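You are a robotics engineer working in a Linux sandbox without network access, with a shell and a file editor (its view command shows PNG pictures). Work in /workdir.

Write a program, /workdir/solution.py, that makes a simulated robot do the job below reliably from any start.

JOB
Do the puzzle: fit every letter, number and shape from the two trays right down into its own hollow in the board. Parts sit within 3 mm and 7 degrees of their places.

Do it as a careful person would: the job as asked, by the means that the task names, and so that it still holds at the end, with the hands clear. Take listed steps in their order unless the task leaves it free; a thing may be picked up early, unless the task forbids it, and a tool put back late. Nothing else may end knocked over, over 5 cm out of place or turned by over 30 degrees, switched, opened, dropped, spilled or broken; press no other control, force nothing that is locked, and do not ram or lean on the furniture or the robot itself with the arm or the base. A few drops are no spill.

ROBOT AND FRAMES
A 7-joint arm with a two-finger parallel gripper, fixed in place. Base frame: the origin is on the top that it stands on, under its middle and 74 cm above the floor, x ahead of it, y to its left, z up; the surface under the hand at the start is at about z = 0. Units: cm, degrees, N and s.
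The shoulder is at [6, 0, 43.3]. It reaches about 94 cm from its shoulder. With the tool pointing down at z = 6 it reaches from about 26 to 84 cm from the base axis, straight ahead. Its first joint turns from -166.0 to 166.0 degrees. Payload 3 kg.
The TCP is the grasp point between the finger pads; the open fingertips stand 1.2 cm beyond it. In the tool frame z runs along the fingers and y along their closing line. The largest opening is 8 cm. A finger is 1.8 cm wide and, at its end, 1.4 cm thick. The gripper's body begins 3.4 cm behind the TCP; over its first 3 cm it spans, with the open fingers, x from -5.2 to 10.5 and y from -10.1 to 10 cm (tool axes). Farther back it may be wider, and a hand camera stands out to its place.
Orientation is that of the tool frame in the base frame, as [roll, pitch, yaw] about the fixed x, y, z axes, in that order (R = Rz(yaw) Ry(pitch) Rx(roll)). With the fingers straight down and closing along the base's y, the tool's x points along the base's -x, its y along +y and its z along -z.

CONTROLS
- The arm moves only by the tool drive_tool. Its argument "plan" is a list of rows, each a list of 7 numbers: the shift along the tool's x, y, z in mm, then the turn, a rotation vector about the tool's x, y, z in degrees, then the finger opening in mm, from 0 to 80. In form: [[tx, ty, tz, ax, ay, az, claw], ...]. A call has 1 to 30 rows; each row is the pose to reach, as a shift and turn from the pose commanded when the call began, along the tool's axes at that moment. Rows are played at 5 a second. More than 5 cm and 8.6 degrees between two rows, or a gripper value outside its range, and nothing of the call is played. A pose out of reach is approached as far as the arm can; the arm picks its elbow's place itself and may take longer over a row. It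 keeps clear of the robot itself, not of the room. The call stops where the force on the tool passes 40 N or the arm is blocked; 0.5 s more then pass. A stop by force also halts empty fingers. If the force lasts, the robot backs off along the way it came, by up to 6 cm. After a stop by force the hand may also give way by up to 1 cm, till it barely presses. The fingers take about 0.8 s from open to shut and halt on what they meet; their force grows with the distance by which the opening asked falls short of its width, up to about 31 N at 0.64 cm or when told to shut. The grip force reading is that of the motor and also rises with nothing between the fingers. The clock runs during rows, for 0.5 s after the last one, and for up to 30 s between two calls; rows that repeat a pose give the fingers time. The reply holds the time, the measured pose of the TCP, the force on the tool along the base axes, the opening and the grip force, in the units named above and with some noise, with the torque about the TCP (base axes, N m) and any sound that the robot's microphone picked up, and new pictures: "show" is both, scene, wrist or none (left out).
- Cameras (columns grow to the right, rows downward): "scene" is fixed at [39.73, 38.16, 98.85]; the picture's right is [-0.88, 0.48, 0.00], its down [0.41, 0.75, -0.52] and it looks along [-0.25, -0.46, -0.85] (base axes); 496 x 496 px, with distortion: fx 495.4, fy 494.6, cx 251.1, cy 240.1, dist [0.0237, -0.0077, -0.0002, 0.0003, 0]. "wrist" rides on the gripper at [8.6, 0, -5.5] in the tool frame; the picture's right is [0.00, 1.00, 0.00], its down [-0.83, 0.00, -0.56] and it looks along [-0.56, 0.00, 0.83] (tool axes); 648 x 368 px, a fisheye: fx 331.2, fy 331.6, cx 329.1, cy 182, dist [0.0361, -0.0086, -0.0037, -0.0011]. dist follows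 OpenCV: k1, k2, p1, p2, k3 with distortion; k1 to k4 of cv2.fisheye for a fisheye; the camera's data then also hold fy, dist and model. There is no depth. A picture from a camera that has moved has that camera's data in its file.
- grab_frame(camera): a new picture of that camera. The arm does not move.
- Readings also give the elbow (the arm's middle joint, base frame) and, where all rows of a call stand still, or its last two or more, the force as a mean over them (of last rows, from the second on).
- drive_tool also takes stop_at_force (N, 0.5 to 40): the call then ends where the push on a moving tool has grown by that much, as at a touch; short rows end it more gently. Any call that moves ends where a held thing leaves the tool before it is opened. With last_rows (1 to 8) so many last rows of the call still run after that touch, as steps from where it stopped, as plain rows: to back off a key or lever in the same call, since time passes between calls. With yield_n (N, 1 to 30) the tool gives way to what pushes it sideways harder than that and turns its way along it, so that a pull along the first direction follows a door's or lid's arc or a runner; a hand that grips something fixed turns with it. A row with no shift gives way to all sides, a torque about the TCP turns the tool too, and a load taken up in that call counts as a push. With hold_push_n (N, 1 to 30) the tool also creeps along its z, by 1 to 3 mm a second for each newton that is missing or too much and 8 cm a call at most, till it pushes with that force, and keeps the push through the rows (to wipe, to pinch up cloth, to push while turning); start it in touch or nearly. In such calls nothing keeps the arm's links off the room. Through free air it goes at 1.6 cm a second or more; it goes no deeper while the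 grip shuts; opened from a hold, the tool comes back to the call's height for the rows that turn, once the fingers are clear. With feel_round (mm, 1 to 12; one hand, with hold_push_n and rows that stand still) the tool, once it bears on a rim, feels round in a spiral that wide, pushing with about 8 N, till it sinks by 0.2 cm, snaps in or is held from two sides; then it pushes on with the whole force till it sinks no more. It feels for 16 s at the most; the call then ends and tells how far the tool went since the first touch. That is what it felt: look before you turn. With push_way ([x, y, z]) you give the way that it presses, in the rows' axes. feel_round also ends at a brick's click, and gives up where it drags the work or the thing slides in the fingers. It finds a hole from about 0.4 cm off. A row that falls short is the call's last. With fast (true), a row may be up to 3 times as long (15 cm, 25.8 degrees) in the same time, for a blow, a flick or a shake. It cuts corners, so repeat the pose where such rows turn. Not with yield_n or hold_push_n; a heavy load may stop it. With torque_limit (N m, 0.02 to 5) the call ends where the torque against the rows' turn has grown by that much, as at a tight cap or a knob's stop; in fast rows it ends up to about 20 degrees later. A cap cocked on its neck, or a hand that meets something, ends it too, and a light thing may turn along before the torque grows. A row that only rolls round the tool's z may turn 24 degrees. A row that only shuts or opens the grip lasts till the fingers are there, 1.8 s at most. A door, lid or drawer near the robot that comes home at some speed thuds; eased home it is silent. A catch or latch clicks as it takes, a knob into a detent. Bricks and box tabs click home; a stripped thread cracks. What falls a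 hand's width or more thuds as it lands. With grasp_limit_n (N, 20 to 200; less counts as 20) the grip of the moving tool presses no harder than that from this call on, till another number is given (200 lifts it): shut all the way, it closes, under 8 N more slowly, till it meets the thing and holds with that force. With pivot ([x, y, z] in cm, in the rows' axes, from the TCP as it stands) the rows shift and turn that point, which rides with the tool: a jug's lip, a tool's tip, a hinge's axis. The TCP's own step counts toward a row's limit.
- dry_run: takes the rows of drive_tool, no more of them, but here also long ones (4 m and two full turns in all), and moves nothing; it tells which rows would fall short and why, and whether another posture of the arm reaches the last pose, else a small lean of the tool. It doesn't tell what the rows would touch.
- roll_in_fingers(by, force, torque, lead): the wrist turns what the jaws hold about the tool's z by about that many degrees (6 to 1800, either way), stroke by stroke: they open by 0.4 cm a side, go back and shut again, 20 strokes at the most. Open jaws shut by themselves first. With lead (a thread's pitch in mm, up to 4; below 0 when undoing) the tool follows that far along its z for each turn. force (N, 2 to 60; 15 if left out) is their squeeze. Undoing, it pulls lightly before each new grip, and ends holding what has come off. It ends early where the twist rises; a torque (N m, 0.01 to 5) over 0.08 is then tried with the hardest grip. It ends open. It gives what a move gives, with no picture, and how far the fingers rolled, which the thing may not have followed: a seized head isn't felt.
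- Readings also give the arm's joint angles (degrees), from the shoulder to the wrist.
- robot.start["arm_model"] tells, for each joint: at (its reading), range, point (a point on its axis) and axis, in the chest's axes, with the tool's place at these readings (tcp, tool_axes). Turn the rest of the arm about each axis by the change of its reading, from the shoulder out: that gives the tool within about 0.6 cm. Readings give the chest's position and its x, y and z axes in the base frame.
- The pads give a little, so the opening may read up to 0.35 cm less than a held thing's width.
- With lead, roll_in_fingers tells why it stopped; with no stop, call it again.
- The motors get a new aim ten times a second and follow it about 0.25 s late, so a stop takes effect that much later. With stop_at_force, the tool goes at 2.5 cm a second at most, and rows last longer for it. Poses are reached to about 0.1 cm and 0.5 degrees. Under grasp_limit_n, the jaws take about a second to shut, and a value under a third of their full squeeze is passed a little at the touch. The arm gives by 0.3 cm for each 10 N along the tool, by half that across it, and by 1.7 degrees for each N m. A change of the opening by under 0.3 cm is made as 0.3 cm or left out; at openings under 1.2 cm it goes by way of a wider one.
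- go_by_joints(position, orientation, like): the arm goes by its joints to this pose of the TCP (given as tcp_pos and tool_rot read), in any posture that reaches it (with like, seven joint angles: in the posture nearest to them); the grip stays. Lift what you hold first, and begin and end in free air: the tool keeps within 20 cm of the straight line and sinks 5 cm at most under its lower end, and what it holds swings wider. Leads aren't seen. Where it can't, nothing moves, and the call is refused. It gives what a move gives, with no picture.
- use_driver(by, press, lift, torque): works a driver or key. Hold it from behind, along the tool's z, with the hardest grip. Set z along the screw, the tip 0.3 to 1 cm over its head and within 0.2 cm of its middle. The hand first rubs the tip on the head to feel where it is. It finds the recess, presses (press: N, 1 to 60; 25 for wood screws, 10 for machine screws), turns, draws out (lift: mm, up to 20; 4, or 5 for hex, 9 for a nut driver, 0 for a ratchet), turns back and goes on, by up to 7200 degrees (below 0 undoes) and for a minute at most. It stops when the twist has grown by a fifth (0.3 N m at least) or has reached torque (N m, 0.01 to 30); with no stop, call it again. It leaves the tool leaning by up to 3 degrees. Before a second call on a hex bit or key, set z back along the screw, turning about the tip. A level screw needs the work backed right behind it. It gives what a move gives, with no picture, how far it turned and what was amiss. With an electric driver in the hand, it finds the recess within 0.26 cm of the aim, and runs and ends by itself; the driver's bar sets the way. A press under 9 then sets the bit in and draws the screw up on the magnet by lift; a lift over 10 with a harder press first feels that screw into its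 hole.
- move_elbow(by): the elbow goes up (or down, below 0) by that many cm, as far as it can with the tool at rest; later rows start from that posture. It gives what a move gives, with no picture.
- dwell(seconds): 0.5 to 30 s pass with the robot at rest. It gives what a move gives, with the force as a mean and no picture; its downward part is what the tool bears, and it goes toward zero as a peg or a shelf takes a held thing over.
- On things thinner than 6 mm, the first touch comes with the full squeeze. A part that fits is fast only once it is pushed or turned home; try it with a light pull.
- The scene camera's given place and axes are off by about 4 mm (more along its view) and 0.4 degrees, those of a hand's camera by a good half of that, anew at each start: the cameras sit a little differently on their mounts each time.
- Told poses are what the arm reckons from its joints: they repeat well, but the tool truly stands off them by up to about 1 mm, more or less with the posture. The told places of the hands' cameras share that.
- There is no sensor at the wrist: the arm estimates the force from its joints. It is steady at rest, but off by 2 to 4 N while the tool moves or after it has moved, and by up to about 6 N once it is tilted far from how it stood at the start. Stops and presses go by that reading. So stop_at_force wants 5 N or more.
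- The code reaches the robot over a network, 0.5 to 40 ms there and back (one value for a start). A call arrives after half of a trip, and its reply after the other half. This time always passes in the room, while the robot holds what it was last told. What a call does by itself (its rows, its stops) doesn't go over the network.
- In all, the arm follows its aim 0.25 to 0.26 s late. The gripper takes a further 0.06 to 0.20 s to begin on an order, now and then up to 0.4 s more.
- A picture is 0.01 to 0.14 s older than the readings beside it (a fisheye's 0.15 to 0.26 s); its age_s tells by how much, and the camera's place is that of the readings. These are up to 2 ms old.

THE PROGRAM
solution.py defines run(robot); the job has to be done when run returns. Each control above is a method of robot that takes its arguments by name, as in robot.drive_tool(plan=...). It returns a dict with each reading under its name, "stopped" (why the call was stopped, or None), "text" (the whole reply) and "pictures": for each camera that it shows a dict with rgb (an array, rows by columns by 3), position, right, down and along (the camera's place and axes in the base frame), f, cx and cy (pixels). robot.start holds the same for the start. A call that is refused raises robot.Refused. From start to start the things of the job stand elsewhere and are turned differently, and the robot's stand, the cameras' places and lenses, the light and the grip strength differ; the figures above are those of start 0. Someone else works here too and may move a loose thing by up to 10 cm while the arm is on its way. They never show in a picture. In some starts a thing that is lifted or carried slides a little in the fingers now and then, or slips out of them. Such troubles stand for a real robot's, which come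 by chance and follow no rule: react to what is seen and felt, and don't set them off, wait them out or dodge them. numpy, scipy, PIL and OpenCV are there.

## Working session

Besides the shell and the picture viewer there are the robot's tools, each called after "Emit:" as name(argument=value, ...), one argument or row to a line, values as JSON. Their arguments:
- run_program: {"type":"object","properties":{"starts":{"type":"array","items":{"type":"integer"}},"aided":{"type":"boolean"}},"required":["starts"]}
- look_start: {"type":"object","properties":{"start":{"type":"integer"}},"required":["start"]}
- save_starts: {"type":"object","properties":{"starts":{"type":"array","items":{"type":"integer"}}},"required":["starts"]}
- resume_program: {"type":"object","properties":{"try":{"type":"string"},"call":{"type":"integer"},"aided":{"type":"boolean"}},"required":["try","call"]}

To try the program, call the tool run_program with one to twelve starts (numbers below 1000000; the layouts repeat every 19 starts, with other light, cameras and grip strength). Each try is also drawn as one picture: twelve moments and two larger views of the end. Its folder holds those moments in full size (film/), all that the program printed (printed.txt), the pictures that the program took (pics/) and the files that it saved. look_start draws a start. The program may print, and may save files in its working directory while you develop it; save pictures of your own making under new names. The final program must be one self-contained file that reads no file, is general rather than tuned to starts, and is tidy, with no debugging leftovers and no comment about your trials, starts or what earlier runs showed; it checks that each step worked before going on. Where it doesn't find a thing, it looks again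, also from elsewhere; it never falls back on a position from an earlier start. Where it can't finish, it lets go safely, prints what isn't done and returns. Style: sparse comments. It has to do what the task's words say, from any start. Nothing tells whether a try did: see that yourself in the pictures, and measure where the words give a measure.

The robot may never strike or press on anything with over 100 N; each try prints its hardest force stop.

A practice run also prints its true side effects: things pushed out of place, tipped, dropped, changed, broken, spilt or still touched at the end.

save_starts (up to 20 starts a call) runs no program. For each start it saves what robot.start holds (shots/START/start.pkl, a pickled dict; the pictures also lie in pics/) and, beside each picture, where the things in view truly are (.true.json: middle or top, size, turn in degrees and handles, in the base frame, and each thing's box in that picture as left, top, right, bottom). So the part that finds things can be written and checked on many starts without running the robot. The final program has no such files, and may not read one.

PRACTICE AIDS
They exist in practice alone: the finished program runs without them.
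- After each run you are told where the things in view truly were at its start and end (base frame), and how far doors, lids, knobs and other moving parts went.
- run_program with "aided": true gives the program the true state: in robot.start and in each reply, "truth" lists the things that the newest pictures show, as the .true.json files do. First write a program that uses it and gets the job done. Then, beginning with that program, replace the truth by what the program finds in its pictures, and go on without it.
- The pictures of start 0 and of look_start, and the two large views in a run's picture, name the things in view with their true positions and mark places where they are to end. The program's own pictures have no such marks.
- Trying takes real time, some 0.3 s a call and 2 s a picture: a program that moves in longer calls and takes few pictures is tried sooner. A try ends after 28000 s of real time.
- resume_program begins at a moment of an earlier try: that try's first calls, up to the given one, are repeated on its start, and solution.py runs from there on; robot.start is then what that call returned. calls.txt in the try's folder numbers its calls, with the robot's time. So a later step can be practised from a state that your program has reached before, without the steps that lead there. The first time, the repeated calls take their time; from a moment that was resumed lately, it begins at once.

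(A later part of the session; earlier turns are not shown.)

```bash
cd /workdir; ls -R runs; python3 -c "
import cv2
a=cv2.imread('runs/002_start4/pics/000_scene.png'); b=cv2.imread('runs/002_start4/pics/000_wrist.png')
import numpy as np
a=cv2.resize(a,None,fx=2,fy=2);b=cv2.resize(b,(992,563))
cv2.imwrite('dev/t.png',np.vstack([a,b]))
import pickle
for s in range(19):
    d=pickle.load(open(f'shots/{s}/start.pkl','rb')); p=d['pictures']['wrist']
    from scipy.spatial.transform import Rotation as R
    Rt=R.from_euler('xyz',d['tool_rot'],degrees=True).as_matrix()
    print(s,np.round(Rt.T@(p['position']-d['tcp_pos']),2),np.round(Rt.T@p['along'],3),np.round(Rt.T@p['right'],3),p['f'],p['fy'],p['cx'],p['cy'],p['dist'])
"
```

```text
runs:
002_start4

runs/002_start4:
pics

runs/002_start4/pics:
000_scene.json
000_scene.png
000_wrist.json
000_wrist.png
0 [ 8.53  0.04 -5.5 ] [-0.562 -0.002  0.827] [-0.002  1.     0.001] 331.2 331.6 329.1 182.0 [ 0.0361 -0.0086 -0.0037 -0.0011]
1 [ 8.52  0.04 -5.49] [-0.563 -0.001  0.826] [0.002 1.    0.002] 331.2 331.6 329.1 182.0 [ 0.0361 -0.0086 -0.0037 -0.0011]
2 [ 8.56  0.08 -5.48] [-0.562  0.001  0.827] [ 0.001  1.    -0.   ] 331.2 331.6 329.1 182.0 [ 0.0361 -0.0086 -0.0037 -0.0011]
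3 [ 8.64 -0.01 -5.5 ] [-0.562 -0.001  0.827] [-0.     1.     0.001] 331.2 331.6 329.1 182.0 [ 0.0361 -0.0086 -0.0037 -0.0011]
4 [ 8.59 -0.06 -5.45] [-0.561 -0.001  0.828] [-0.001  1.     0.   ] 331.2 331.6 329.1 182.0 [ 0.0361 -0.0086 -0.0037 -0.0011]
5 [ 8.58 -0.07 -5.5 ] [-0.562  0.001  0.827] [0.002 1.    0.   ] 331.2 331.6 329.1 182.0 [ 0.0361 -0.0086 -0.0037 -0.0011]
6 [ 8.57  0.05 -5.46] [-0.561  0.001  0.828] [0.001 1.    0.   ] 331.2 331.6 329.1 182.0 [ 0.0361 -0.0086 -0.0037 -0.0011]
7 [ 8.56 -0.02 -5.5 ] [-0.561 -0.001  0.828] [-0.001  1.     0.   ] 331.2 331.6 329.1 182.0 [ 0.0361 -0.0086 -0.0037 -0.0011]
8 [ 8.54  0.06 -5.49] [-0.562  0.001  0.827] [ 0.002  1.    -0.   ] 331.2 331.6 329.1 182.0 [ 0.0361 -0.0086 -0.0037 -0.0011]
9 [ 8.61  0.05 -5.46] [-0.563 -0.001  0.826] [-0.001  1.     0.001] 331.2 331.6 329.1 182.0 [ 0.0361 -0.0086 -0.0037 -0.0011]
10 [ 8.57  0.04 -5.49] [-0.562 -0.003  0.827] [-0.003  1.     0.002] 331.2 331.6 329.1 182.0 [ 0.0361 -0.0086 -0.0037 -0.0011]
11 [ 8.57 -0.05 -5.49] [-0.561  0.001  0.828] [ 0.     1.    -0.001] 331.2 331.6 329.1 182.0 [ 0.0361 -0.0086 -0.0037 -0.0011]
12 [ 8.55 -0.05 -5.49] [-0.562 -0.001  0.827] [-0.001  1.     0.   ] 331.2 331.6 329.1 182.0 [ 0.0361 -0.0086 -0.0037 -0.0011]
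13 [ 8.54 -0.07 -5.49] [-0.564 -0.001  0.826] [-0.     1.     0.001] 331.2 331.6 329.1 182.0 [ 0.0361 -0.0086 -0.0037 -0.0011]
14 [ 8.59 -0.01 -5.47] [-0.562  0.001  0.827] [ 0.001  1.    -0.   ] 331.2 331.6 329.1 182.0 [ 0.0361 -0.0086 -0.0037 -0.0011]
15 [ 8.52  0.02 -5.46] [-0.562  0.     0.827] [0.001 1.    0.   ] 331.2 331.6 329.1 182.0 [ 0.0361 -0.0086 -0.0037 -0.0011]
16 [ 8.63  0.01 -5.49] [-0.563 -0.002  0.827] [-0.002  1.     0.001] 331.2 331.6 329.1 182.0 [ 0.0361 -0.0086 -0.0037 -0.0011]
17 [ 8.57  0.04 -5.47] [-0.562 -0.002  0.827] [-0.001  1.     0.002] 331.2 331.6 329.1 182.0 [ 0.0361 -0.0086 -0.0037 -0.0011]
18 [ 8.53 -0.06 -5.47] [-0.563  0.001  0.827] [-0.     1.    -0.001] 331.2 331.6 329.1 182.0 [ 0.0361 -0.0086 -0.0037 -0.0011]
```

View /workdir/dev/t.png

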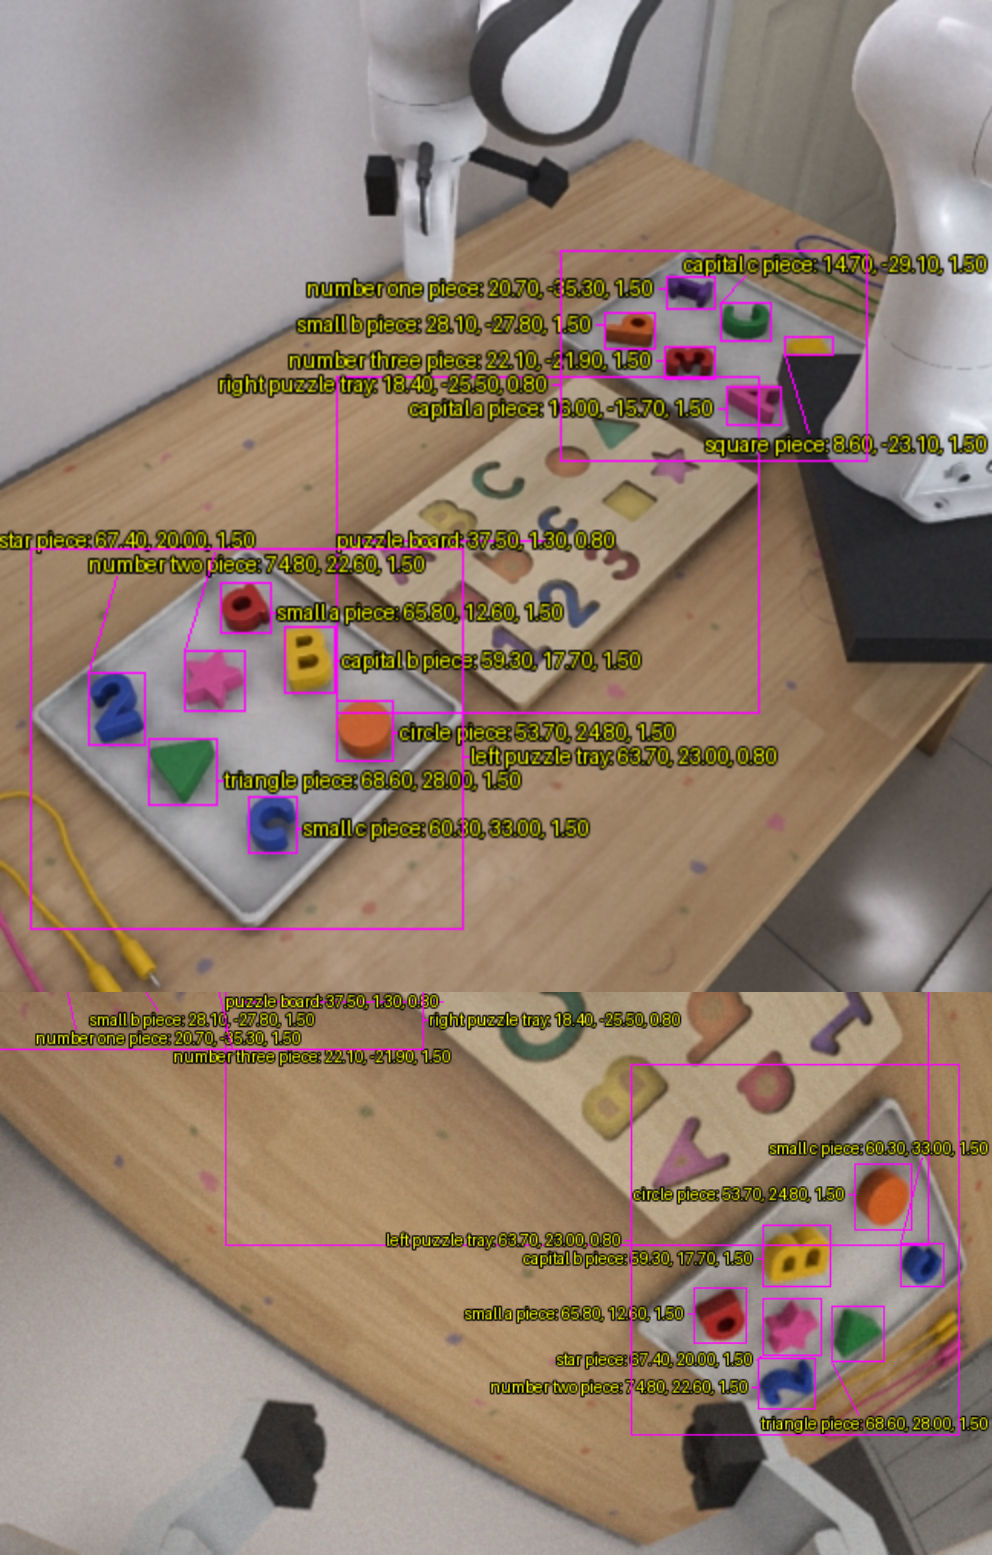

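```bash
cd /workdir; cat > dev/cam.py <<'E'
import numpy as np, cv2, pickle, json
def axes(p): return np.array([p['right'],p['down'],p['along']],float)
def orth(M):
    u,s,v=np.linalg.svd(M); return u@v
def project(p,P):
    P=np.asarray(P,float); Q=(P-np.asarray(p['position']))@orth(axes(p)).T
    k=p['dist']
    if p['model']=='fisheye':
        r=np.hypot(Q[...,0],Q[...,1])+1e-12; t=np.arctan2(r,Q[...,2]); t2=t*t
        d=t*(1+t2*(k[0]+t2*(k[1]+t2*(k[2]+t2*k[3]))))/r
        x,y=Q[...,0]*d,Q[...,1]*d
    else:
        a,b=Q[...,0]/Q[...,2],Q[...,1]/Q[...,2]; r2=a*a+b*b
        d=1+r2*(k[0]+r2*(k[1]+r2*k[4]))
        x=a*d+2*k[2]*a*b+k[3]*(r2+2*a*a); y=b*d+k[2]*(r2+2*b*b)+2*k[3]*a*b
    return np.stack([p['f']*x+p['cx'],p['fy']*y+p['cy']],-1)
def ray(p,uv):
    K=np.array([[p['f'],0,p['cx']],[0,p['fy'],p['cy']],[0,0,1]]); uv=np.asarray(uv,float).reshape(-1,1,2)
    n=(cv2.fisheye.undistortPoints(uv,K,np.array(p['dist'])) if p['model']=='fisheye' else cv2.undistortPoints(uv,K,np.array(p['dist']))).reshape(-1,2)
    d=np.c_[n,np.ones(len(n))]@orth(axes(p)); return d/np.linalg.norm(d,axis=1,keepdims=True)
def ortho(p,x0,x1,y0,y1,z,s):
    X,Y=np.meshgrid(np.arange(x0,x1,1/s),np.arange(y1,y0,-1/s))
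    uv=project(p,np.stack([X,Y,X*0+z],-1)).astype(np.float32)
    return cv2.remap(p['rgb'],uv[...,0],uv[...,1],cv2.INTER_CUBIC)
def start(s): return pickle.load(open(f'/workdir/shots/{s}/start.pkl','rb'))
def truth(s):
    T={}
    for c in ('scene','wrist'):
        for t in json.load(open(f'/workdir/shots/{s}/pics/000_{c}.true.json'))['things']: T[t['name']]=t
    return T
E
cd dev; python3 -c "
from cam import *
ims=[]
for s in (0,2,7,10,13,15):
    p=start(s)['pictures']['scene']
    a=ortho(p,-30,30,-30,30,10,10)
    for v in range(0,600,50):
        cv2.line(a,(v,0),(v,600),(0,255,0) if v!=300 else (255,0,0),1);cv2.line(a,(0,v),(600,v),(0,255,0) if v!=300 else (255,0,0),1)
    ims.append(a)
cv2.imwrite('t.png',np.vstack([np.hstack(ims[:3]),np.hstack(ims[3:])])[...,::-1])
print(start(0)['arm_model'])
"
```

```text
{'at': [-75.23, 13.6, -0.78, 130.1, 0.33, 36.29, -76.32], 'range': [[-164.0, 164.0], [-99.0, 99.0], [-164.0, 164.0], [6.0, 174.0], [-164.0, 164.0], [-33.0, 179.0], [-209.0, 119.0]], 'point': [[6.0, 0.0, 0.0], [6.0, 0.0, 0.0], [7.89, -7.19, 30.72], [9.83, -14.97, 28.78], [16.86, -43.5, 2.72], [16.86, -43.5, 2.72], [18.96, -52.05, -7.98]], 'axis': [[0.0, 0.0, 1.0], [0.967, 0.2549, 0.0], [0.0599, -0.2274, 0.972], [0.9703, 0.2421, -0.0032], [0.1408, -0.5751, -0.8059], [0.9714, 0.2376, 0.0002], [0.0002, -0.0001, -1.0]], 'slides': [False, False, False, False, False, False, False], 'tcp': [18.96, -52.05, -17.98], 'tool_axes': [[-1.0, -0.0011, -0.0002], [-0.0011, 1.0, -0.0001], [0.0002, -0.0001, -1.0]]}
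```

View /workdir/dev/t.png

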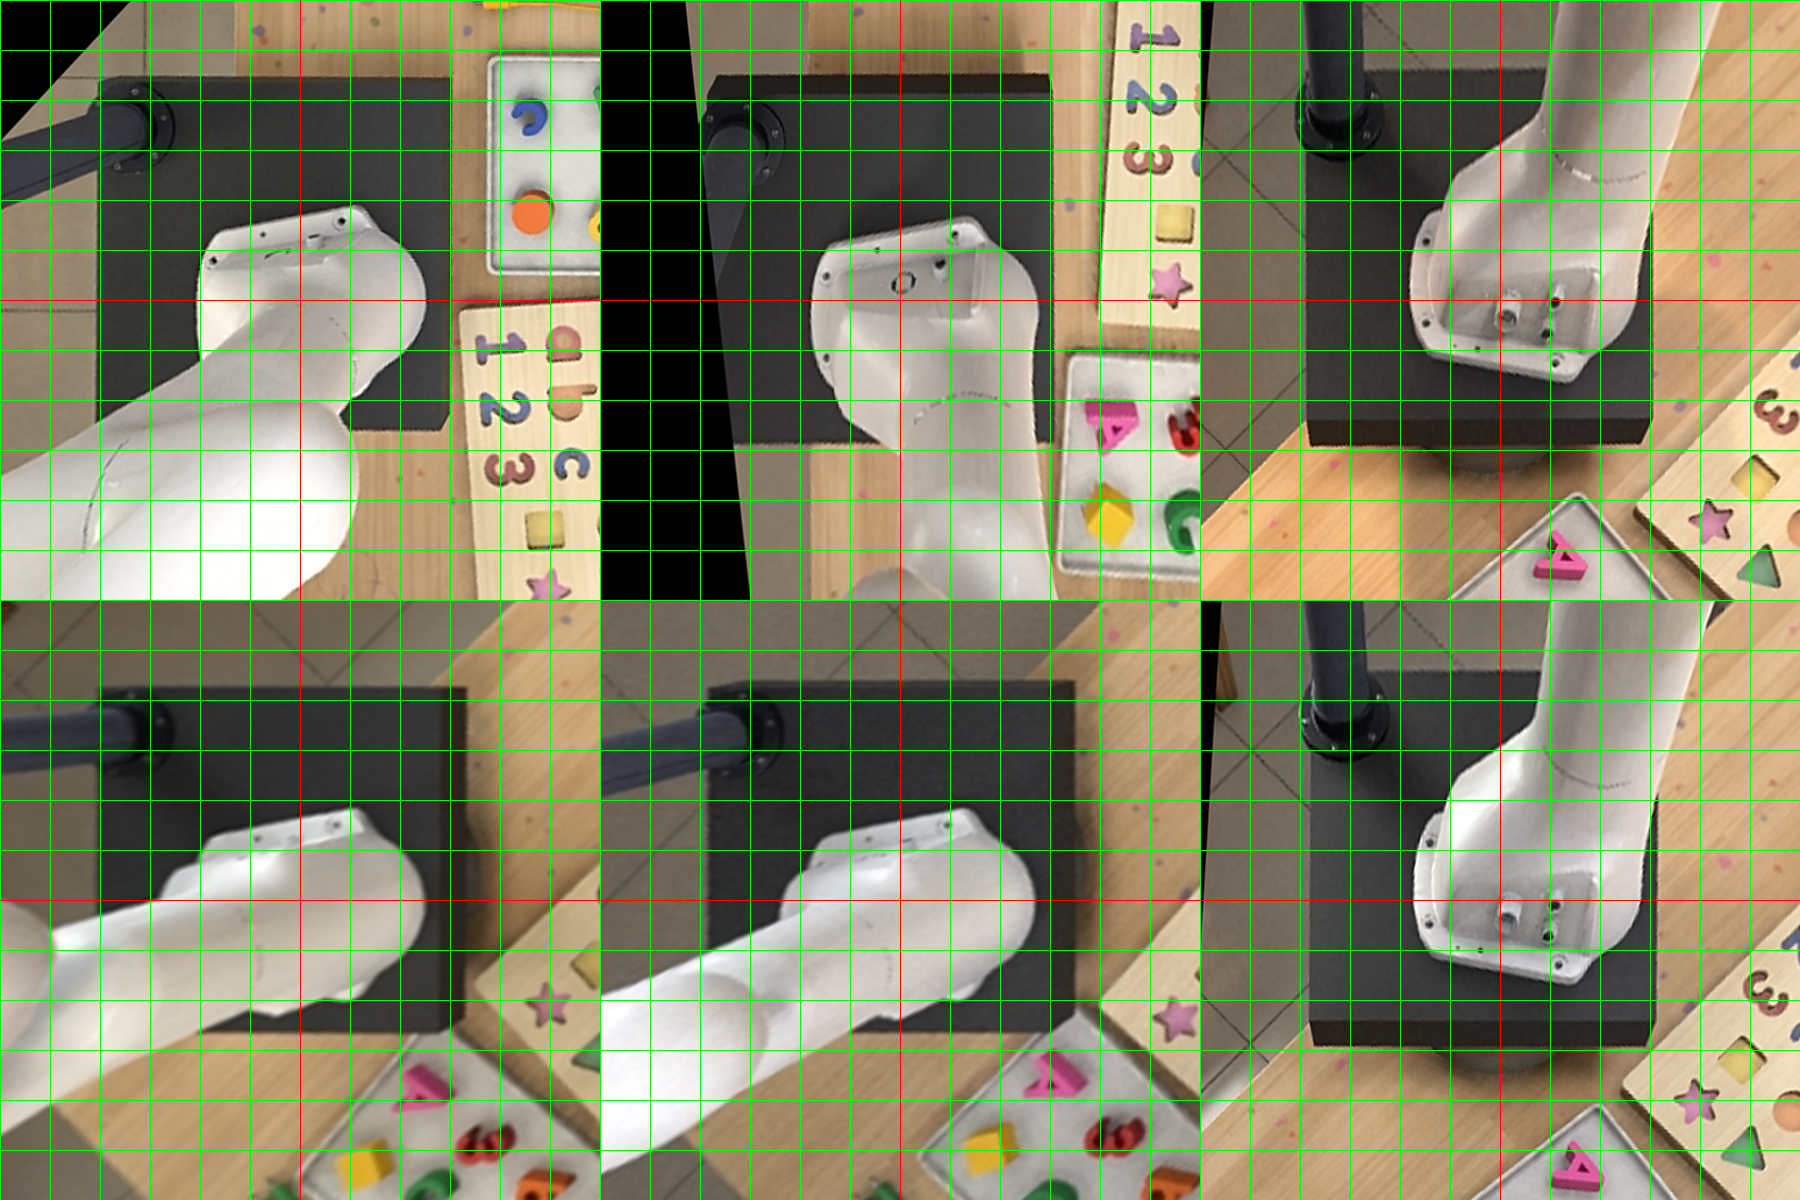

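```bash
cd /workdir; cat > dev/base.py <<'E'
import pickle
import numpy as np
from scipy.spatial.transform import Rotation as Rot

def rz(a): return Rot.from_euler('z', a, degrees=True).as_matrix()
def tool_axes(yaw, tilt=0.0):
    return rz(yaw) @ np.diag([-1.0, 1, -1]) @ Rot.from_euler('y', tilt, degrees=True).as_matrix()

class Arm:
    def __init__(s, robot):
        s.r = robot; s.log = []; s.take(robot.start); s.cp, s.cR = s.p.copy(), s.R.copy(); s.claw = 80
    def take(s, d):
        s.d = d; s.p = np.array(d['tcp_pos']); s.R = Rot.from_euler('xyz', d['tool_rot'], degrees=True).as_matrix()
        s.log.append(d)
    def row(s, p, R, claw):
        return [*map(float, 10 * s.cR.T @ (p - s.cp)), *map(float, Rot.from_matrix(s.cR.T @ R).as_rotvec(degrees=True)), float(claw)]
    def go(s, p, R, claw=None, show=None, step=4.0, hold=1, **kw):
        p = np.array(p, float); claw = s.claw if claw is None else claw; s.claw = claw
        w = Rot.from_matrix(s.cR.T @ R).as_rotvec(); p0, R0 = s.cp.copy(), s.cR.copy()
        n = int(max(np.linalg.norm(p - p0) / step, np.degrees(np.linalg.norm(w)) / 8)) + 1
        poses = [(p0 + (p - p0) * t, R0 @ Rot.from_rotvec(w * t).as_matrix()) for t in np.arange(1, n + 1) / n] + [(p, R)] * hold
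        for i in range(0, len(poses), 20):
            part = poses[i:i + 20]
            k = dict(kw)
            if show and i + 20 >= len(poses): k['show'] = show
            d = s.r.drive_tool(plan=[s.row(a, b, claw) for a, b in part], **k); s.take(d)
            s.cp, s.cR = part[-1]
            if d['stopped']:
                print('STOPPED', d['stopped']); s.cp, s.cR = s.p.copy(), s.R.copy(); break
        print('go', np.round(p, 2), 'err', np.round(s.p - p, 2), np.round(Rot.from_matrix(s.R @ R.T).as_rotvec(degrees=True), 2), 'F', d['force'], 'w', d['gripper_width'], d['grasp_force'], 't', d['clock'], d['joint angles'])
        return d
    def save(s, name='log.pkl'): pickle.dump(s.log, open(name, 'wb'))
E
cat dev/base.py > solution.py; cat >> solution.py <<'E'

def run(robot):
    a = Arm(robot)
    T = {t['name']: t for t in robot.start['truth']}
    print(list(T))
    a.go([40, 10, 25], tool_axes(0))
    print(a.d['text'])
    for p, yaw, tilt in [([40,10,10],0,0),([17,12,3],0,0),([17,12,3],0,35),([17,12,3],0,50),([17,18,3],0,35),([17,18,3],0,0),([5,25,3],90,0),([-5,25,3],90,0),([5,30,3],90,0),([16,-15.7,3],-45,0),([16,-15.7,3],-45,35),([16,-15.7,3],-60,45),([20,0,3],0,30),([80,0,3],0,0),([40,0,3],150,0),([40,0,3],-150,0)]:
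        R = tool_axes(yaw, tilt)
        d = robot.dry_run(plan=[a.row(np.array(p)+[0,0,15.], R, 80), a.row(np.array(p,float), R, 80)])
        print(p, yaw, tilt, {k: v for k, v in d.items()})
    b = T['puzzle board']; Rb = rz(b['yaw']); c = np.array(b['centre'])
    cam = np.array([8.57, 0, -5.49])
    def look(at, h, yaw, tilt, show='wrist'):
        R = tool_axes(yaw, tilt); al = R @ [-0.562, 0, 0.827]
        pc = np.array(at, float) - al * h / -al[2]
        a.go(pc - R @ cam, R, show=show, hold=3)
    look([c[0], c[1], 1.6], 30, 0, 34, 'both')
    for u in (-12, -6, 0, 6, 12):
        for v in (-5, 5):
            q = c + Rb @ [u, v, 0.8]
            look(q, 13.5, 0, 34)
    for yaw in (-60, 0, 60):
        look([c[0]+2, c[1], 1.6], 22, yaw, 10, 'both')
    for n, t in T.items():
        if 'piece' in n:
            q = np.array(t['centre']) + [0, 0, 1]
            yaw = np.degrees(np.arctan2(q[1], q[0] - 6))
            a.go(a.cp * [1,1,0] + [0,0,18], a.cR)
            look(q, 16, yaw, 34)
            look(q, 12.5, yaw, 34)
    a.go(a.cp * [1,1,0] + [0,0,25], a.cR)
    a.save()
E
python3 - <<'E'
import sys; sys.path.insert(0,'/workdir/dev')
from base import *
print(tool_axes(0,34).round(2), tool_axes(0,34)@[-0.562,0,0.827])
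E
```

```text
[[-0.83  0.   -0.56]
 [ 0.    1.    0.  ]
 [ 0.56  0.   -0.83]] [ 0.00346658  0.         -0.99988048]
```

Emit:
run_program(
  starts=[2],
  aided=true,
)

```text
start 2: the program ran to its end; ended at 137 s after 79 calls; force stops 0; side effects: none; picture: runs/003_start2/film.png
truly, at the start (base frame, cm): puzzle board middle [33.6, 8.3, 0.8], turned -94.0 degrees; capital a piece middle [22.4, -19.7, 1.5], turned -70.0 degrees; capital b piece middle [28.7, 34.3, 1.5], turned -130.0 degrees; capital c piece middle [30.3, -30.6, 1.5], turned -42.0 degrees; small a piece middle [37.0, 34.2, 1.5], turned -109.0 degrees; small b piece middle [39.5, -20.8, 1.5], turned -61.0 degrees; small c piece middle [20.2, 47.1, 1.5], turned -150.0 degrees; number one piece middle [38.9, -31.2, 1.5], turned -79.0 degrees; number two piece middle [38.1, 47.6, 1.5], turned -119.0 degrees; number three piece middle [31.0, -20.3, 1.5], turned -50.0 degrees; circle piece middle [20.1, 36.5, 1.5], turned -92.0 degrees; triangle piece middle [29.9, 48.2, 1.5], turned -71.0 degrees; square piece middle [21.7, -30.0, 1.5], turned -125.0 degrees; star piece middle [33.9, 41.0, 1.5], turned -80.0 degrees; left puzzle tray middle [29.1, 41.2, 0.8], turned -92.0 degrees; yellow lead middle [29.1, 60.0, 0.3]
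truly, at the end (base frame, cm): puzzle board middle [33.6, 8.3, 0.8], turned -94.0 degrees; capital a piece middle [22.4, -19.7, 1.5], turned -70.0 degrees; capital b piece middle [28.7, 34.3, 1.5], turned -130.0 degrees; capital c piece middle [30.3, -30.6, 1.5], turned -42.0 degrees; small a piece middle [37.0, 34.2, 1.5], turned -109.0 degrees; small b piece middle [39.5, -20.8, 1.5], turned -61.0 degrees; small c piece middle [20.2, 47.1, 1.5], turned -150.0 degrees; number one piece middle [38.9, -31.2, 1.5], turned -79.0 degrees; number two piece middle [38.1, 47.6, 1.5], turned -119.0 degrees; number three piece middle [31.0, -20.3, 1.5], turned -50.0 degrees; circle piece middle [20.1, 36.5, 1.5], turned -92.0 degrees; triangle piece middle [29.9, 48.2, 1.5], turned -71.0 degrees; square piece middle [21.7, -30.0, 1.5], turned -125.0 degrees; star piece middle [33.9, 41.0, 1.5], turned -80.0 degrees; left puzzle tray middle [29.1, 41.2, 0.8], turned -92.0 degrees; yellow lead middle [29.1, 60.0, 0.3]
8, -0.8, 81.5, 0.3]
go [40.33 50.91  5.66] err [ 0.04 -0.02  0.04] [ 0.    0.   -0.01] F [0.7, 1.3, 1.3] w 8.0 0.0 t 95.1 [55.3, 66.3, 1.0, 67.5, -1.0, 80.2, 0.4]
go [40.33 50.91 18.  ] err [0.05 0.01 0.05] [ 0.08 -0.06 -0.01] F [0.8, 1.7, 0.1] w 8.0 0.0 t 96.6 [54.7, 51.8, 1.7, 74.8, -1.3, 87.4, 0.6]
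go [ 34.09 -22.81   9.16] err [0.01 0.03 0.04] [ 0.07 -0.18 -0.04] F [0.3, 1.5, 1.2] w 8.0 0.1 t 102.2 [-2.8, 36.2, -31.9, 134.5, 26.2, 52.5, -19.3]
go [ 34.1  -22.82   5.66] err [-0.02  0.06  0.04] [ 0.07 -0.18 -0.04] F [0.3, 0.5, 1.8] w 8.0 0.1 t 103.5 [-5.4, 41.8, -28.3, 132.1, 29.2, 49.7, -21.0]
go [ 34.1  -22.82  18.  ] err [ 0.01 -0.    0.05] [ 0.07 -0.18  0.06] F [-0.5, 0.7, -0.8] w 8.0 0.1 t 105.1 [4.0, 21.6, -41.3, 138.4, 15.9, 60.9, -12.8]
go [21.53 40.21  9.16] err [0.03 0.04 0.04] [-0.25 -0.08  0.03] F [0.8, -0.3, 1.9] w 8.0 0.1 t 109.6 [64.2, 36.7, 4.4, 121.4, -3.5, 56.3, 2.6]
go [21.54 40.22  5.66] err [0.04 0.02 0.04] [-0.22 -0.01 -0.02] F [0.0, 0.6, 1.1] w 8.0 0.0 t 110.9 [64.3, 41.8, 4.3, 119.3, -4.0, 53.2, 2.9]
go [21.54 40.22 18.  ] err [0.07 0.05 0.05] [-0.12 -0.04 -0.12] F [1.2, 0.5, 0.4] w 8.0 0.2 t 112.5 [62.6, 24.5, 6.3, 124.4, -2.8, 65.4, 2.3]
go [31.67 51.77  9.16] err [ 0.04 -0.01  0.02] [-0.09  0.04  0.17] F [0.8, -0.5, 0.3] w 8.0 0.1 t 114.6 [61.6, 55.0, 2.6, 83.8, -2.3, 75.4, 1.1]
go [31.67 51.78  5.66] err [ 0.01  0.01 -0.02] [-0.09  0.04  0.17] F [0.4, 0.5, 2.2] w 8.0 0.1 t 115.9 [61.5, 59.6, 2.7, 81.1, -2.5, 73.5, 1.2]
go [31.67 51.78 18.  ] err [0.08 0.02 0.02] [-0.09  0.04  0.17] F [0.5, 0.4, 0.2] w 8.0 0.0 t 117.4 [60.6, 45.1, 3.7, 87.2, -2.5, 81.9, 1.4]
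go [ 23.55 -33.53   9.16] err [0.04 0.07 0.01] [-0.17  0.1  -0.01] F [-0.3, 1.5, 2.6] w 8.0 0.1 t 125.0 [-19.1, 41.3, -38.5, 130.8, 32.3, 56.9, -23.3]
go [ 23.55 -33.54   5.66] err [0.01 0.08 0.04] [-0.17  0.1  -0.01] F [0.7, 1.4, 2.8] w 8.0 0.0 t 126.3 [-22.0, 46.3, -34.8, 128.3, 35.3, 54.4, -24.8]
go [ 23.55 -33.54  18.  ] err [0.02 0.08 0.05] [-0.17  0.1  -0.01] F [0.6, 0.0, 0.1] w 8.0 0.0 t 127.8 [-11.5, 27.7, -49.0, 134.8, 22.1, 64.1, -17.4]
go [36.14 44.29  9.16] err [0.06 0.03 0.03] [-0.12  0.18 -0.32] F [0.9, -0.5, 1.3] w 8.0 0.1 t 133.5 [56.8, 48.7, -1.3, 96.3, 1.2, 69.3, -0.6]
go [36.15 44.3   5.66] err [ 0.06 -0.03  0.05] [-0.12  0.18 -0.32] F [0.4, -0.9, 1.8] w 8.0 0.0 t 134.8 [56.6, 53.2, -1.0, 94.1, 1.1, 66.9, -0.5]
go [36.15 44.3  25.  ] err [ 0.1  -0.02  0.11] [-0.12  0.18 -0.32] F [1.2, 1.4, -0.4] w 8.0 0.0 t 136.6 [57.1, 31.4, -1.7, 99.4, 0.9, 83.4, -0.5]
```

```bash
cd /workdir; ls runs/003_start2; head -c 9000 runs/003_start2/printed.txt; ls runs/003_start2/pics | head -20
```

```text
calls.txt
film
film.png
log.pkl
pics
printed.txt
solution.py
['puzzle board', 'capital a piece', 'capital b piece', 'capital c piece', 'small a piece', 'small b piece', 'small c piece', 'number one piece', 'number two piece', 'number three piece', 'circle piece', 'triangle piece', 'square piece', 'star piece', 'left puzzle tray', 'yellow lead']
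go [40. 10. 25.] err [-0.09  0.02  0.  ] [0. 0. 0.] F [1.2, 2.0, 1.4] w 8.0 0.0 t 1.9 [25.5, -12.1, -10.1, 164.4, -4.5, 27.6, 19.6]
clock: 1.9
tcp_pos: [39.91, 10.02, 25.0]
tool_rot: [180.0, 0.0, -180.0]
force: [1.2, 2.0, 1.4]
wrist_torque: [-0.1, 0.12, -0.07]
gripper_width: 8.0
grasp_force: 0.0
joint angles: [25.5, -12.1, -10.1, 164.4, -4.5, 27.6, 19.6]
elbow: [7.78, -0.81, 75.89]
joints allow a turn about the tool's z of: [110.0, -270.0]
chest position: [-0.0, -0.01, 43.3]
chest axes: [[1.0, -0.0001, 0.0], [0.0001, 1.0, 0.0], [0.0, 0.0, 1.0]]
[40, 10, 10] 0 0 {'stopped': None, 'text': 'every row is in reach', 'every row is in reach': '', 'truth': [{'name': 'puzzle board', 'centre': [33.6, 8.3, 0.8], 'size': [36.0, 23.6, 1.6], 'yaw': -94.0, 'tilt': 0, 'foot_top_z': [0.0, 1.6]}, {'name': 'capital a piece', 'centre': [22.4, -19.7, 1.5], 'size': [4.6, 5.4, 2.0], 'yaw': -70.0, 'tilt': 0, 'foot_top_z': [0.5, 2.5]}, {'name': 'capital b piece', 'centre': [28.7, 34.3, 1.5], 'size': [3.8, 5.4, 2.0], 'yaw': -130.0, 'tilt': 0, 'foot_top_z': [0.5, 2.5]}, {'name': 'capital c piece', 'centre': [30.3, -30.6, 1.5], 'size': [4.2, 5.4, 2.0], 'yaw': -42.0, 'tilt': 0, 'foot_top_z': [0.5, 2.5]}, {'name': 'small a piece', 'centre': [37.0, 34.2, 1.5], 'size': [3.8, 3.8, 2.0], 'yaw': -109.0, 'tilt': 0, 'foot_top_z': [0.5, 2.5]}, {'name': 'small b piece', 'centre': [39.5, -20.8, 1.5], 'size': [3.8, 5.4, 2.0], 'yaw': -61.0, 'tilt': 0, 'foot_top_z': [0.5, 2.5]}, {'name': 'small c piece', 'centre': [20.2, 47.1, 1.5], 'size': [3.2, 3.8, 2.0], 'yaw': -150.0, 'tilt': 0, 'foot_top_z': [0.5, 2.5]}, {'name': 'number one piece', 'centre': [38.9, -31.2, 1.5], 'size': [3.2, 5.4, 2.0], 'yaw': -79.0, 'tilt': 0, 'foot_top_z': [0.5, 2.5]}, {'name': 'number two piece', 'centre': [38.1, 47.6, 1.5], 'size': [3.6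, 5.4, 2.0], 'yaw': -119.0, 'tilt': 0, 'foot_top_z': [0.5, 2.5]}, {'name': 'number three piece', 'centre': [31.0, -20.3, 1.5], 'size': [3.4, 5.4, 2.0], 'yaw': -50.0, 'tilt': 0, 'foot_top_z': [0.5, 2.5]}, {'name': 'circle piece', 'centre': [20.1, 36.5, 1.5], 'size': [4.4, 4.4, 2.0], 'yaw': -92.0, 'tilt': 0, 'foot_top_z': [0.5, 2.5]}, {'name': 'triangle piece', 'centre': [29.9, 48.2, 1.5], 'size': [5.0, 4.4, 2.0], 'yaw': -71.0, 'tilt': 0, 'foot_top_z': [0.5, 2.5]}, {'name': 'square piece', 'centre': [21.7, -30.0, 1.5], 'size': [4.0, 4.0, 2.0], 'yaw': -125.0, 'tilt': 0, 'foot_top_z': [0.5, 2.5]}, {'name': 'star piece', 'centre': [33.9, 41.0, 1.5], 'size': [5.0, 4.7, 2.0], 'yaw': -80.0, 'tilt': 0, 'foot_top_z': [0.5, 2.5]}, {'name': 'left puzzle tray', 'centre': [29.1, 41.2, 0.8], 'size': [24.0, 28.0, 1.5], 'yaw': -92.0, 'tilt': 0, 'foot_top_z': [0.0, 1.5]}, {'name': 'right puzzle tray', 'centre': [30.6, -25.4, 0.8], 'size': [24.0, 28.0, 1.5], 'yaw': -94.0, 'tilt': 0, 'foot_top_z': [0.0, 1.5]}], 'pictures': {}}
[17, 12, 3] 0 0 {'stopped': None, 'text': "would fall short: row 1, 2 (row 1: the arm would meet the robot's body; short by 15.5 cm and 0.0 degrees; no clear posture reaches the last pose from here; it does with the tool turned by [0.0, 30.0, 0.0] degrees about the base axes)", 'would fall short': "row 1, 2 (row 1: the arm would meet the robot's body; short by 15.5 cm and 0.0 degrees; no clear posture reaches the last pose from here; it does with the tool turned by [0.0, 30.0, 0.0] degrees about the base axes)", 'truth': [{'name': 'puzzle board', 'centre': [33.6, 8.3, 0.8], 'size': [36.0, 23.6, 1.6], 'yaw': -94.0, 'tilt': 0, 'foot_top_z': [0.0, 1.6]}, {'name': 'capital a piece', 'centre': [22.4, -19.7, 1.5], 'size': [4.6, 5.4, 2.0], 'yaw': -70.0, 'tilt': 0, 'foot_top_z':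 [0.5, 2.5]}, {'name': 'capital b piece', 'centre': [28.7, 34.3, 1.5], 'size': [3.8, 5.4, 2.0], 'yaw': -130.0, 'tilt': 0, 'foot_top_z': [0.5, 2.5]}, {'name': 'capital c piece', 'centre': [30.3, -30.6, 1.5], 'size': [4.2, 5.4, 2.0], 'yaw': -42.0, 'tilt': 0, 'foot_top_z': [0.5, 2.5]}, {'name': 'small a piece', 'centre': [37.0, 34.2, 1.5], 'size': [3.8, 3.8, 2.0], 'yaw': -109.0, 'tilt': 0, 'foot_top_z': [0.5, 2.5]}, {'name': 'small b piece', 'centre': [39.5, -20.8, 1.5], 'size': [3.8, 5.4, 2.0], 'yaw': -61.0, 'tilt': 0, 'foot_top_z': [0.5, 2.5]}, {'name': 'small c piece', 'centre': [20.2, 47.1, 1.5], 'size': [3.2, 3.8, 2.0], 'yaw': -150.0, 'tilt': 0, 'foot_top_z': [0.5, 2.5]}, {'name': 'number one piece', 'centre': [38.9, -31.2, 1.5], 'size': [3.2, 5.4, 2.0], 'yaw': -79.0, 'tilt': 0, 'foot_top_z': [0.5, 2.5]}, {'name': 'number two piece', 'centre': [38.1, 47.6, 1.5], 'size': [3.6, 5.4, 2.0], 'yaw': -119.0, 'tilt': 0, 'foot_top_z': [0.5, 2.5]}, {'name': 'number three piece', 'centre': [31.0, -20.3, 1.5], 'size': [3.4, 5.4, 2.0], 'yaw': -50.0, 'tilt': 0, 'foot_top_z': [0.5, 2.5]}, {'name': 'circle piece', 'centre': [20.1, 36.5, 1.5], 'size': [4.4, 4.4, 2.0], 'yaw': -92.0, 'tilt': 0, 'foot_top_z': [0.5, 2.5]}, {'name': 'triangle piece', 'centre': [29.9, 48.2, 1.5], 'size': [5.0, 4.4, 2.0], 'yaw': -71.0, 'tilt': 0, 'foot_top_z': [0.5, 2.5]}, {'name': 'square piece', 'centre': [21.7, -30.0, 1.5], 'size': [4.0, 4.0, 2.0], 'yaw': -125.0, 'tilt': 0, 'foot_top_z': [0.5, 2.5]}, {'name': 'star piece', 'centre': [33.9, 41.0, 1.5], 'size': [5.0, 4.7, 2.0], 'yaw': -80.0, 'tilt': 0, 'foot_top_z': [0.5, 2.5]}, {'name': 'left puzzle tray', 'centre': [29.1, 41.2, 0.8], 'size': [24.0, 28.0, 1.5], 'yaw': -92.0, 'tilt': 0, 'foot_top_z': [0.0, 1.5]}, {'name': 'right puzzle tray', 'centre': [30.6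, -25.4, 0.8], 'size': [24.0, 28.0, 1.5], 'yaw': -94.0, 'tilt': 0, 'foot_top_z': [0.0, 1.5]}], 'pictures': {}}
[17, 12, 3] 0 35 {'stopped': None, 'text': 'every row is in reach', 'every row is in reach': '', 'truth': [{'name': 'puzzle board', 'centre': [33.6, 8.3, 0.8], 'size': [36.0, 23.6, 1.6], 'yaw': -94.0, 'tilt': 0, 'foot_top_z': [0.0, 1.6]}, {'name': 'capital a piece', 'centre': [22.4, -19.7, 1.5], 'size': [4.6, 5.4, 2.0], 'yaw': -70.0, 'tilt': 0, 'foot_top_z': [0.5, 2.5]}, {'name': 'capital b piece', 'centre': [28.7, 34.3, 1.5], 'size': [3.8, 5.4, 2.0], 'yaw': -130.0, 'tilt': 0, 'foot_top_z': [0.5, 2.5]}, {'name': 'capital c piece', 'centre': [30.3, -30.6, 1.5], 'size': [4.2, 5.4, 2.0], 'yaw': -42.0, 'tilt': 0, 'foot_top_z': [0.5, 2.5]}, {'name': 'small a piece', 'centre': [37.0, 34.2, 1.5], 'size': [3.8, 3.8, 2.0], 'yaw': -109.0, 'tilt': 0, 'foot_top_z': [0.5, 2.5]}, {'name': 'small b piece', 'centre': [39.5, -20.8, 1.5], 'size': [3.8, 5.4, 2.0], 'yaw': -61.0, 'tilt': 0, 'foot_top_z': [0.5, 2.5]}, {'name': 'small c piece', 'centre': [20.2, 47.1, 1.5], 'size': [3.2, 3.8, 2.0], 'yaw': -150.0, 'tilt': 0, 'foot_top_z': [0.5, 2.5]}, {'name': 'number one piece', 'centre': [38.9, -31.2, 1.5], 'size': [3.2, 5.4, 2.0], 'yaw': -79.0, 'tilt': 0, 'foot_top_z': [0.5, 2.5]}, {'name': 'number two piece', 'centre': [38.1, 47.6, 1.5], 'size': [3.6, 5.4, 2.0], 'yaw': -119.0, 'tilt': 0, 'foot_top_z': [0.5, 2.5]}, {'name': 'number three piece', 'centre': [31.0, -20.3, 1.5], 'size': [3.4, 5.4, 2.0], 'yaw': -50.0, 'tilt': 0, 'foot_top_z': [0.5, 2.5]}, {'name': 'circle piece', 'centre': [20.1, 36.5, 1.5], 'size': [4.4, 4.4, 2.0], 'yaw': -92.0, 'tilt': 0, 'foot_top_z': [0.5, 2.5]}, {'name': 'triangle piece', 'centre': [29.9, 48.2, 1.5], 'size': [5.0, 4.4, 2.0], 'yaw': -71.0, 'tilt': 0,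 'foot_top_z': [0.5, 2.5]}, {'name': 'square piece', 'centre': [21.7, -30.0, 1.5], 'size': [4.0, 4.0, 2.0], 'yaw': -125.0, 'tilt': 0, 'foot_top_z': [0.5, 2.5]}, {'name': 'star piece', 'centre': [33.9, 41.0, 1.5], 'size': [5.0, 4.7, 2.0], 'yaw': -80.0, 'tilt': 0, 'foot_top_z': [0.5, 2.5]}, {'name': 'left puzzle tray', 'centre': [29.1, 41.2, 0.8], 'size': [24.0, 28.0, 1.5], 'yaw': -92.0, 'tilt': 0, 'foot_top_z': [0.0, 1.5]}, {'name': 'right puzzle tray', 'centre': [30.6, -25.4, 0.8], 'size': [24.0, 28.0, 1.5], 'yaw': -94.0, 'tilt': 0, 'foot_top_z': [0.0, 1.5]}], 'pictures': {}}
[17, 12, 3] 0 50 {'stopped': None, 'text': 'every row is in reach', 'every row is in reach': '', 'truth': [{'name': 'puzzle board', 'centre': [33.6, 8.3, 0.8], 'size': [36.0, 23.6, 1.6], 'yaw': -94.0, 'tilt': 0, 'foot_top_z': [0.0, 1.6]}, {'name': 'capital a piece', 'centre': [22.4, -19.7, 1.5], 'size': [4.6, 5.4, 2.0], 'yaw': -70.0, 'tilt': 0, 'foot_top_z': [0.5, 2.5]}, {'name': 'capital b piece', 'centre': [28.7, 34.3, 1.5], 'size': [3.8, 5.4, 2.0], 'yaw': -130.0, 'tilt': 0, 'foot_top_z': [0.5, 2.5]}, {'name': 'capital c piece', 'centre': [30.3, -30.6, 1.5], 'size': [4.2, 5.4, 2.0], 'yaw': -42.0, 'tilt': 0, 'foot_top_z': [0.5, 2.5]}, {'name': 'small a piece', 'centre': [37.0, 34.2, 1.5], 'size': [3.8, 3.8, 2.0], 'yaw': -109.0, 'tilt': 0, 'foot_top_z': [0.5, 2.5]}, {'name': 'small b piece', 'centre': [39.5, -20.8, 1.5], 'size': [3.8, 5.4, 2.0], 'yaw': -61.0, 'tilt': 0, 'foot_top_z': [0.5, 2.5]}, {'name': 'small 000_scene.json
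000_scene.png
000_wrist.json
000_wrist.png
018_scene.json
018_scene.png
018_wrist.json
018_wrist.png
019_wrist.json
019_wrist.png
020_wrist.json
020_wrist.png
021_wrist.json
021_wrist.png
023_wrist.json
023_wrist.png
024_wrist.json
024_wrist.png
025_wrist.json
025_wrist.png
```

```bash
cd /workdir; grep '^\[' runs/003_start2/printed.txt | sed "s/, 'would fall.*//; s/, 'every row.*//" | cut -c1-420 | tail -n 16; cd dev; python3 -c "
from cam import *
L=pickle.load(open('../runs/003_start2/log.pkl','rb'))
W=[d['pictures']['wrist']['rgb'] for d in L if 'wrist' in d['pictures']]
print(len(W))
sel=[1,2,6,11,12,14,16,18,20,22,28,30]
cv2.imwrite('t.png',np.vstack([np.hstack([W[i] for i in sel[j:j+3]]) for j in range(0,12,3)])[...,::-1])
"
```

```text
[40, 10, 10] 0 0 {'stopped': None, 'text': 'every row is in reach'
[17, 12, 3] 0 0 {'stopped': None, 'text': "would fall short: row 1, 2 (row 1: the arm would meet the robot's body; short by 15.5 cm and 0.0 degrees; no clear posture reaches the last pose from here; it does with the tool turned by [0.0, 30.0, 0.0] degrees about the base axes)"
[17, 12, 3] 0 35 {'stopped': None, 'text': 'every row is in reach'
[17, 12, 3] 0 50 {'stopped': None, 'text': 'every row is in reach'
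[17, 18, 3] 0 35 {'stopped': None, 'text': 'every row is in reach'
[17, 18, 3] 0 0 {'stopped': None, 'text': "would fall short: row 1, 2 (row 1: the arm would meet the robot's body; short by 14.9 cm and 0.0 degrees; no clear posture reaches the last pose from here; it does with the tool turned by [0.0, 30.0, 0.0] degrees about the base axes)"
[5, 25, 3] 90 0 {'stopped': None, 'text': "would fall short: row 1, 2 (row 1: the arm would meet the robot's body; short by 27.6 cm and 64.0 degrees; no clear posture reaches the last pose from here; it does with the tool turned by [-30.0, 0.0, 0.0] degrees about the base axes)"
[-5, 25, 3] 90 0 {'stopped': None, 'text': "would fall short: row 1, 2 (row 1: the arm would meet the robot's body; short by 37.7 cm and 70.0 degrees; no clear posture reaches the last pose from here; it does with the tool turned by [-30.0, 0.0, 0.0] degrees about the base axes)"
[5, 30, 3] 90 0 {'stopped': None, 'text': "would fall short: row 1, 2 (row 1: the arm would meet the robot's body; short by 27.3 cm and 60.0 degrees; no clear posture reaches the last pose from here; it does with the tool turned by [-15.0, 0.0, 0.0] degrees about the base axes)"
[16, -15.7, 3] -45 0 {'stopped': None, 'text': 'would fall short: row 1, 2 (row 1: joint 4 at its end (1 is at the shoulder); short by 24.1 cm and 30.0 degrees; no clear posture reaches the last pose from here; it does with the tool turned by [21.0, 21.0, 0.0] degrees about the base axes)'
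[16, -15.7, 3] -45 35 {'stopped': None, 'text': 'every row is in reach'
[16, -15.7, 3] -60 45 {'stopped': None, 'text': 'every row is in reach'
[20, 0, 3] 0 30 {'stopped': None, 'text': "would fall short: row 2 (row 2: the arm would meet the robot's body; short by 10.7 cm and 0.0 degrees; no clear posture reaches the last pose from here; it does with the tool turned by [-9.0, 11.0, 5.0] degrees about the base axes)"
[80, 0, 3] 0 0 {'stopped': None, 'text': 'every row is in reach'
[40, 0, 3] 150 0 {'stopped': None, 'text': 'every row is in reach'
[40, 0, 3] -150 0 {'stopped': None, 'text': 'every row is in reach'
41
```

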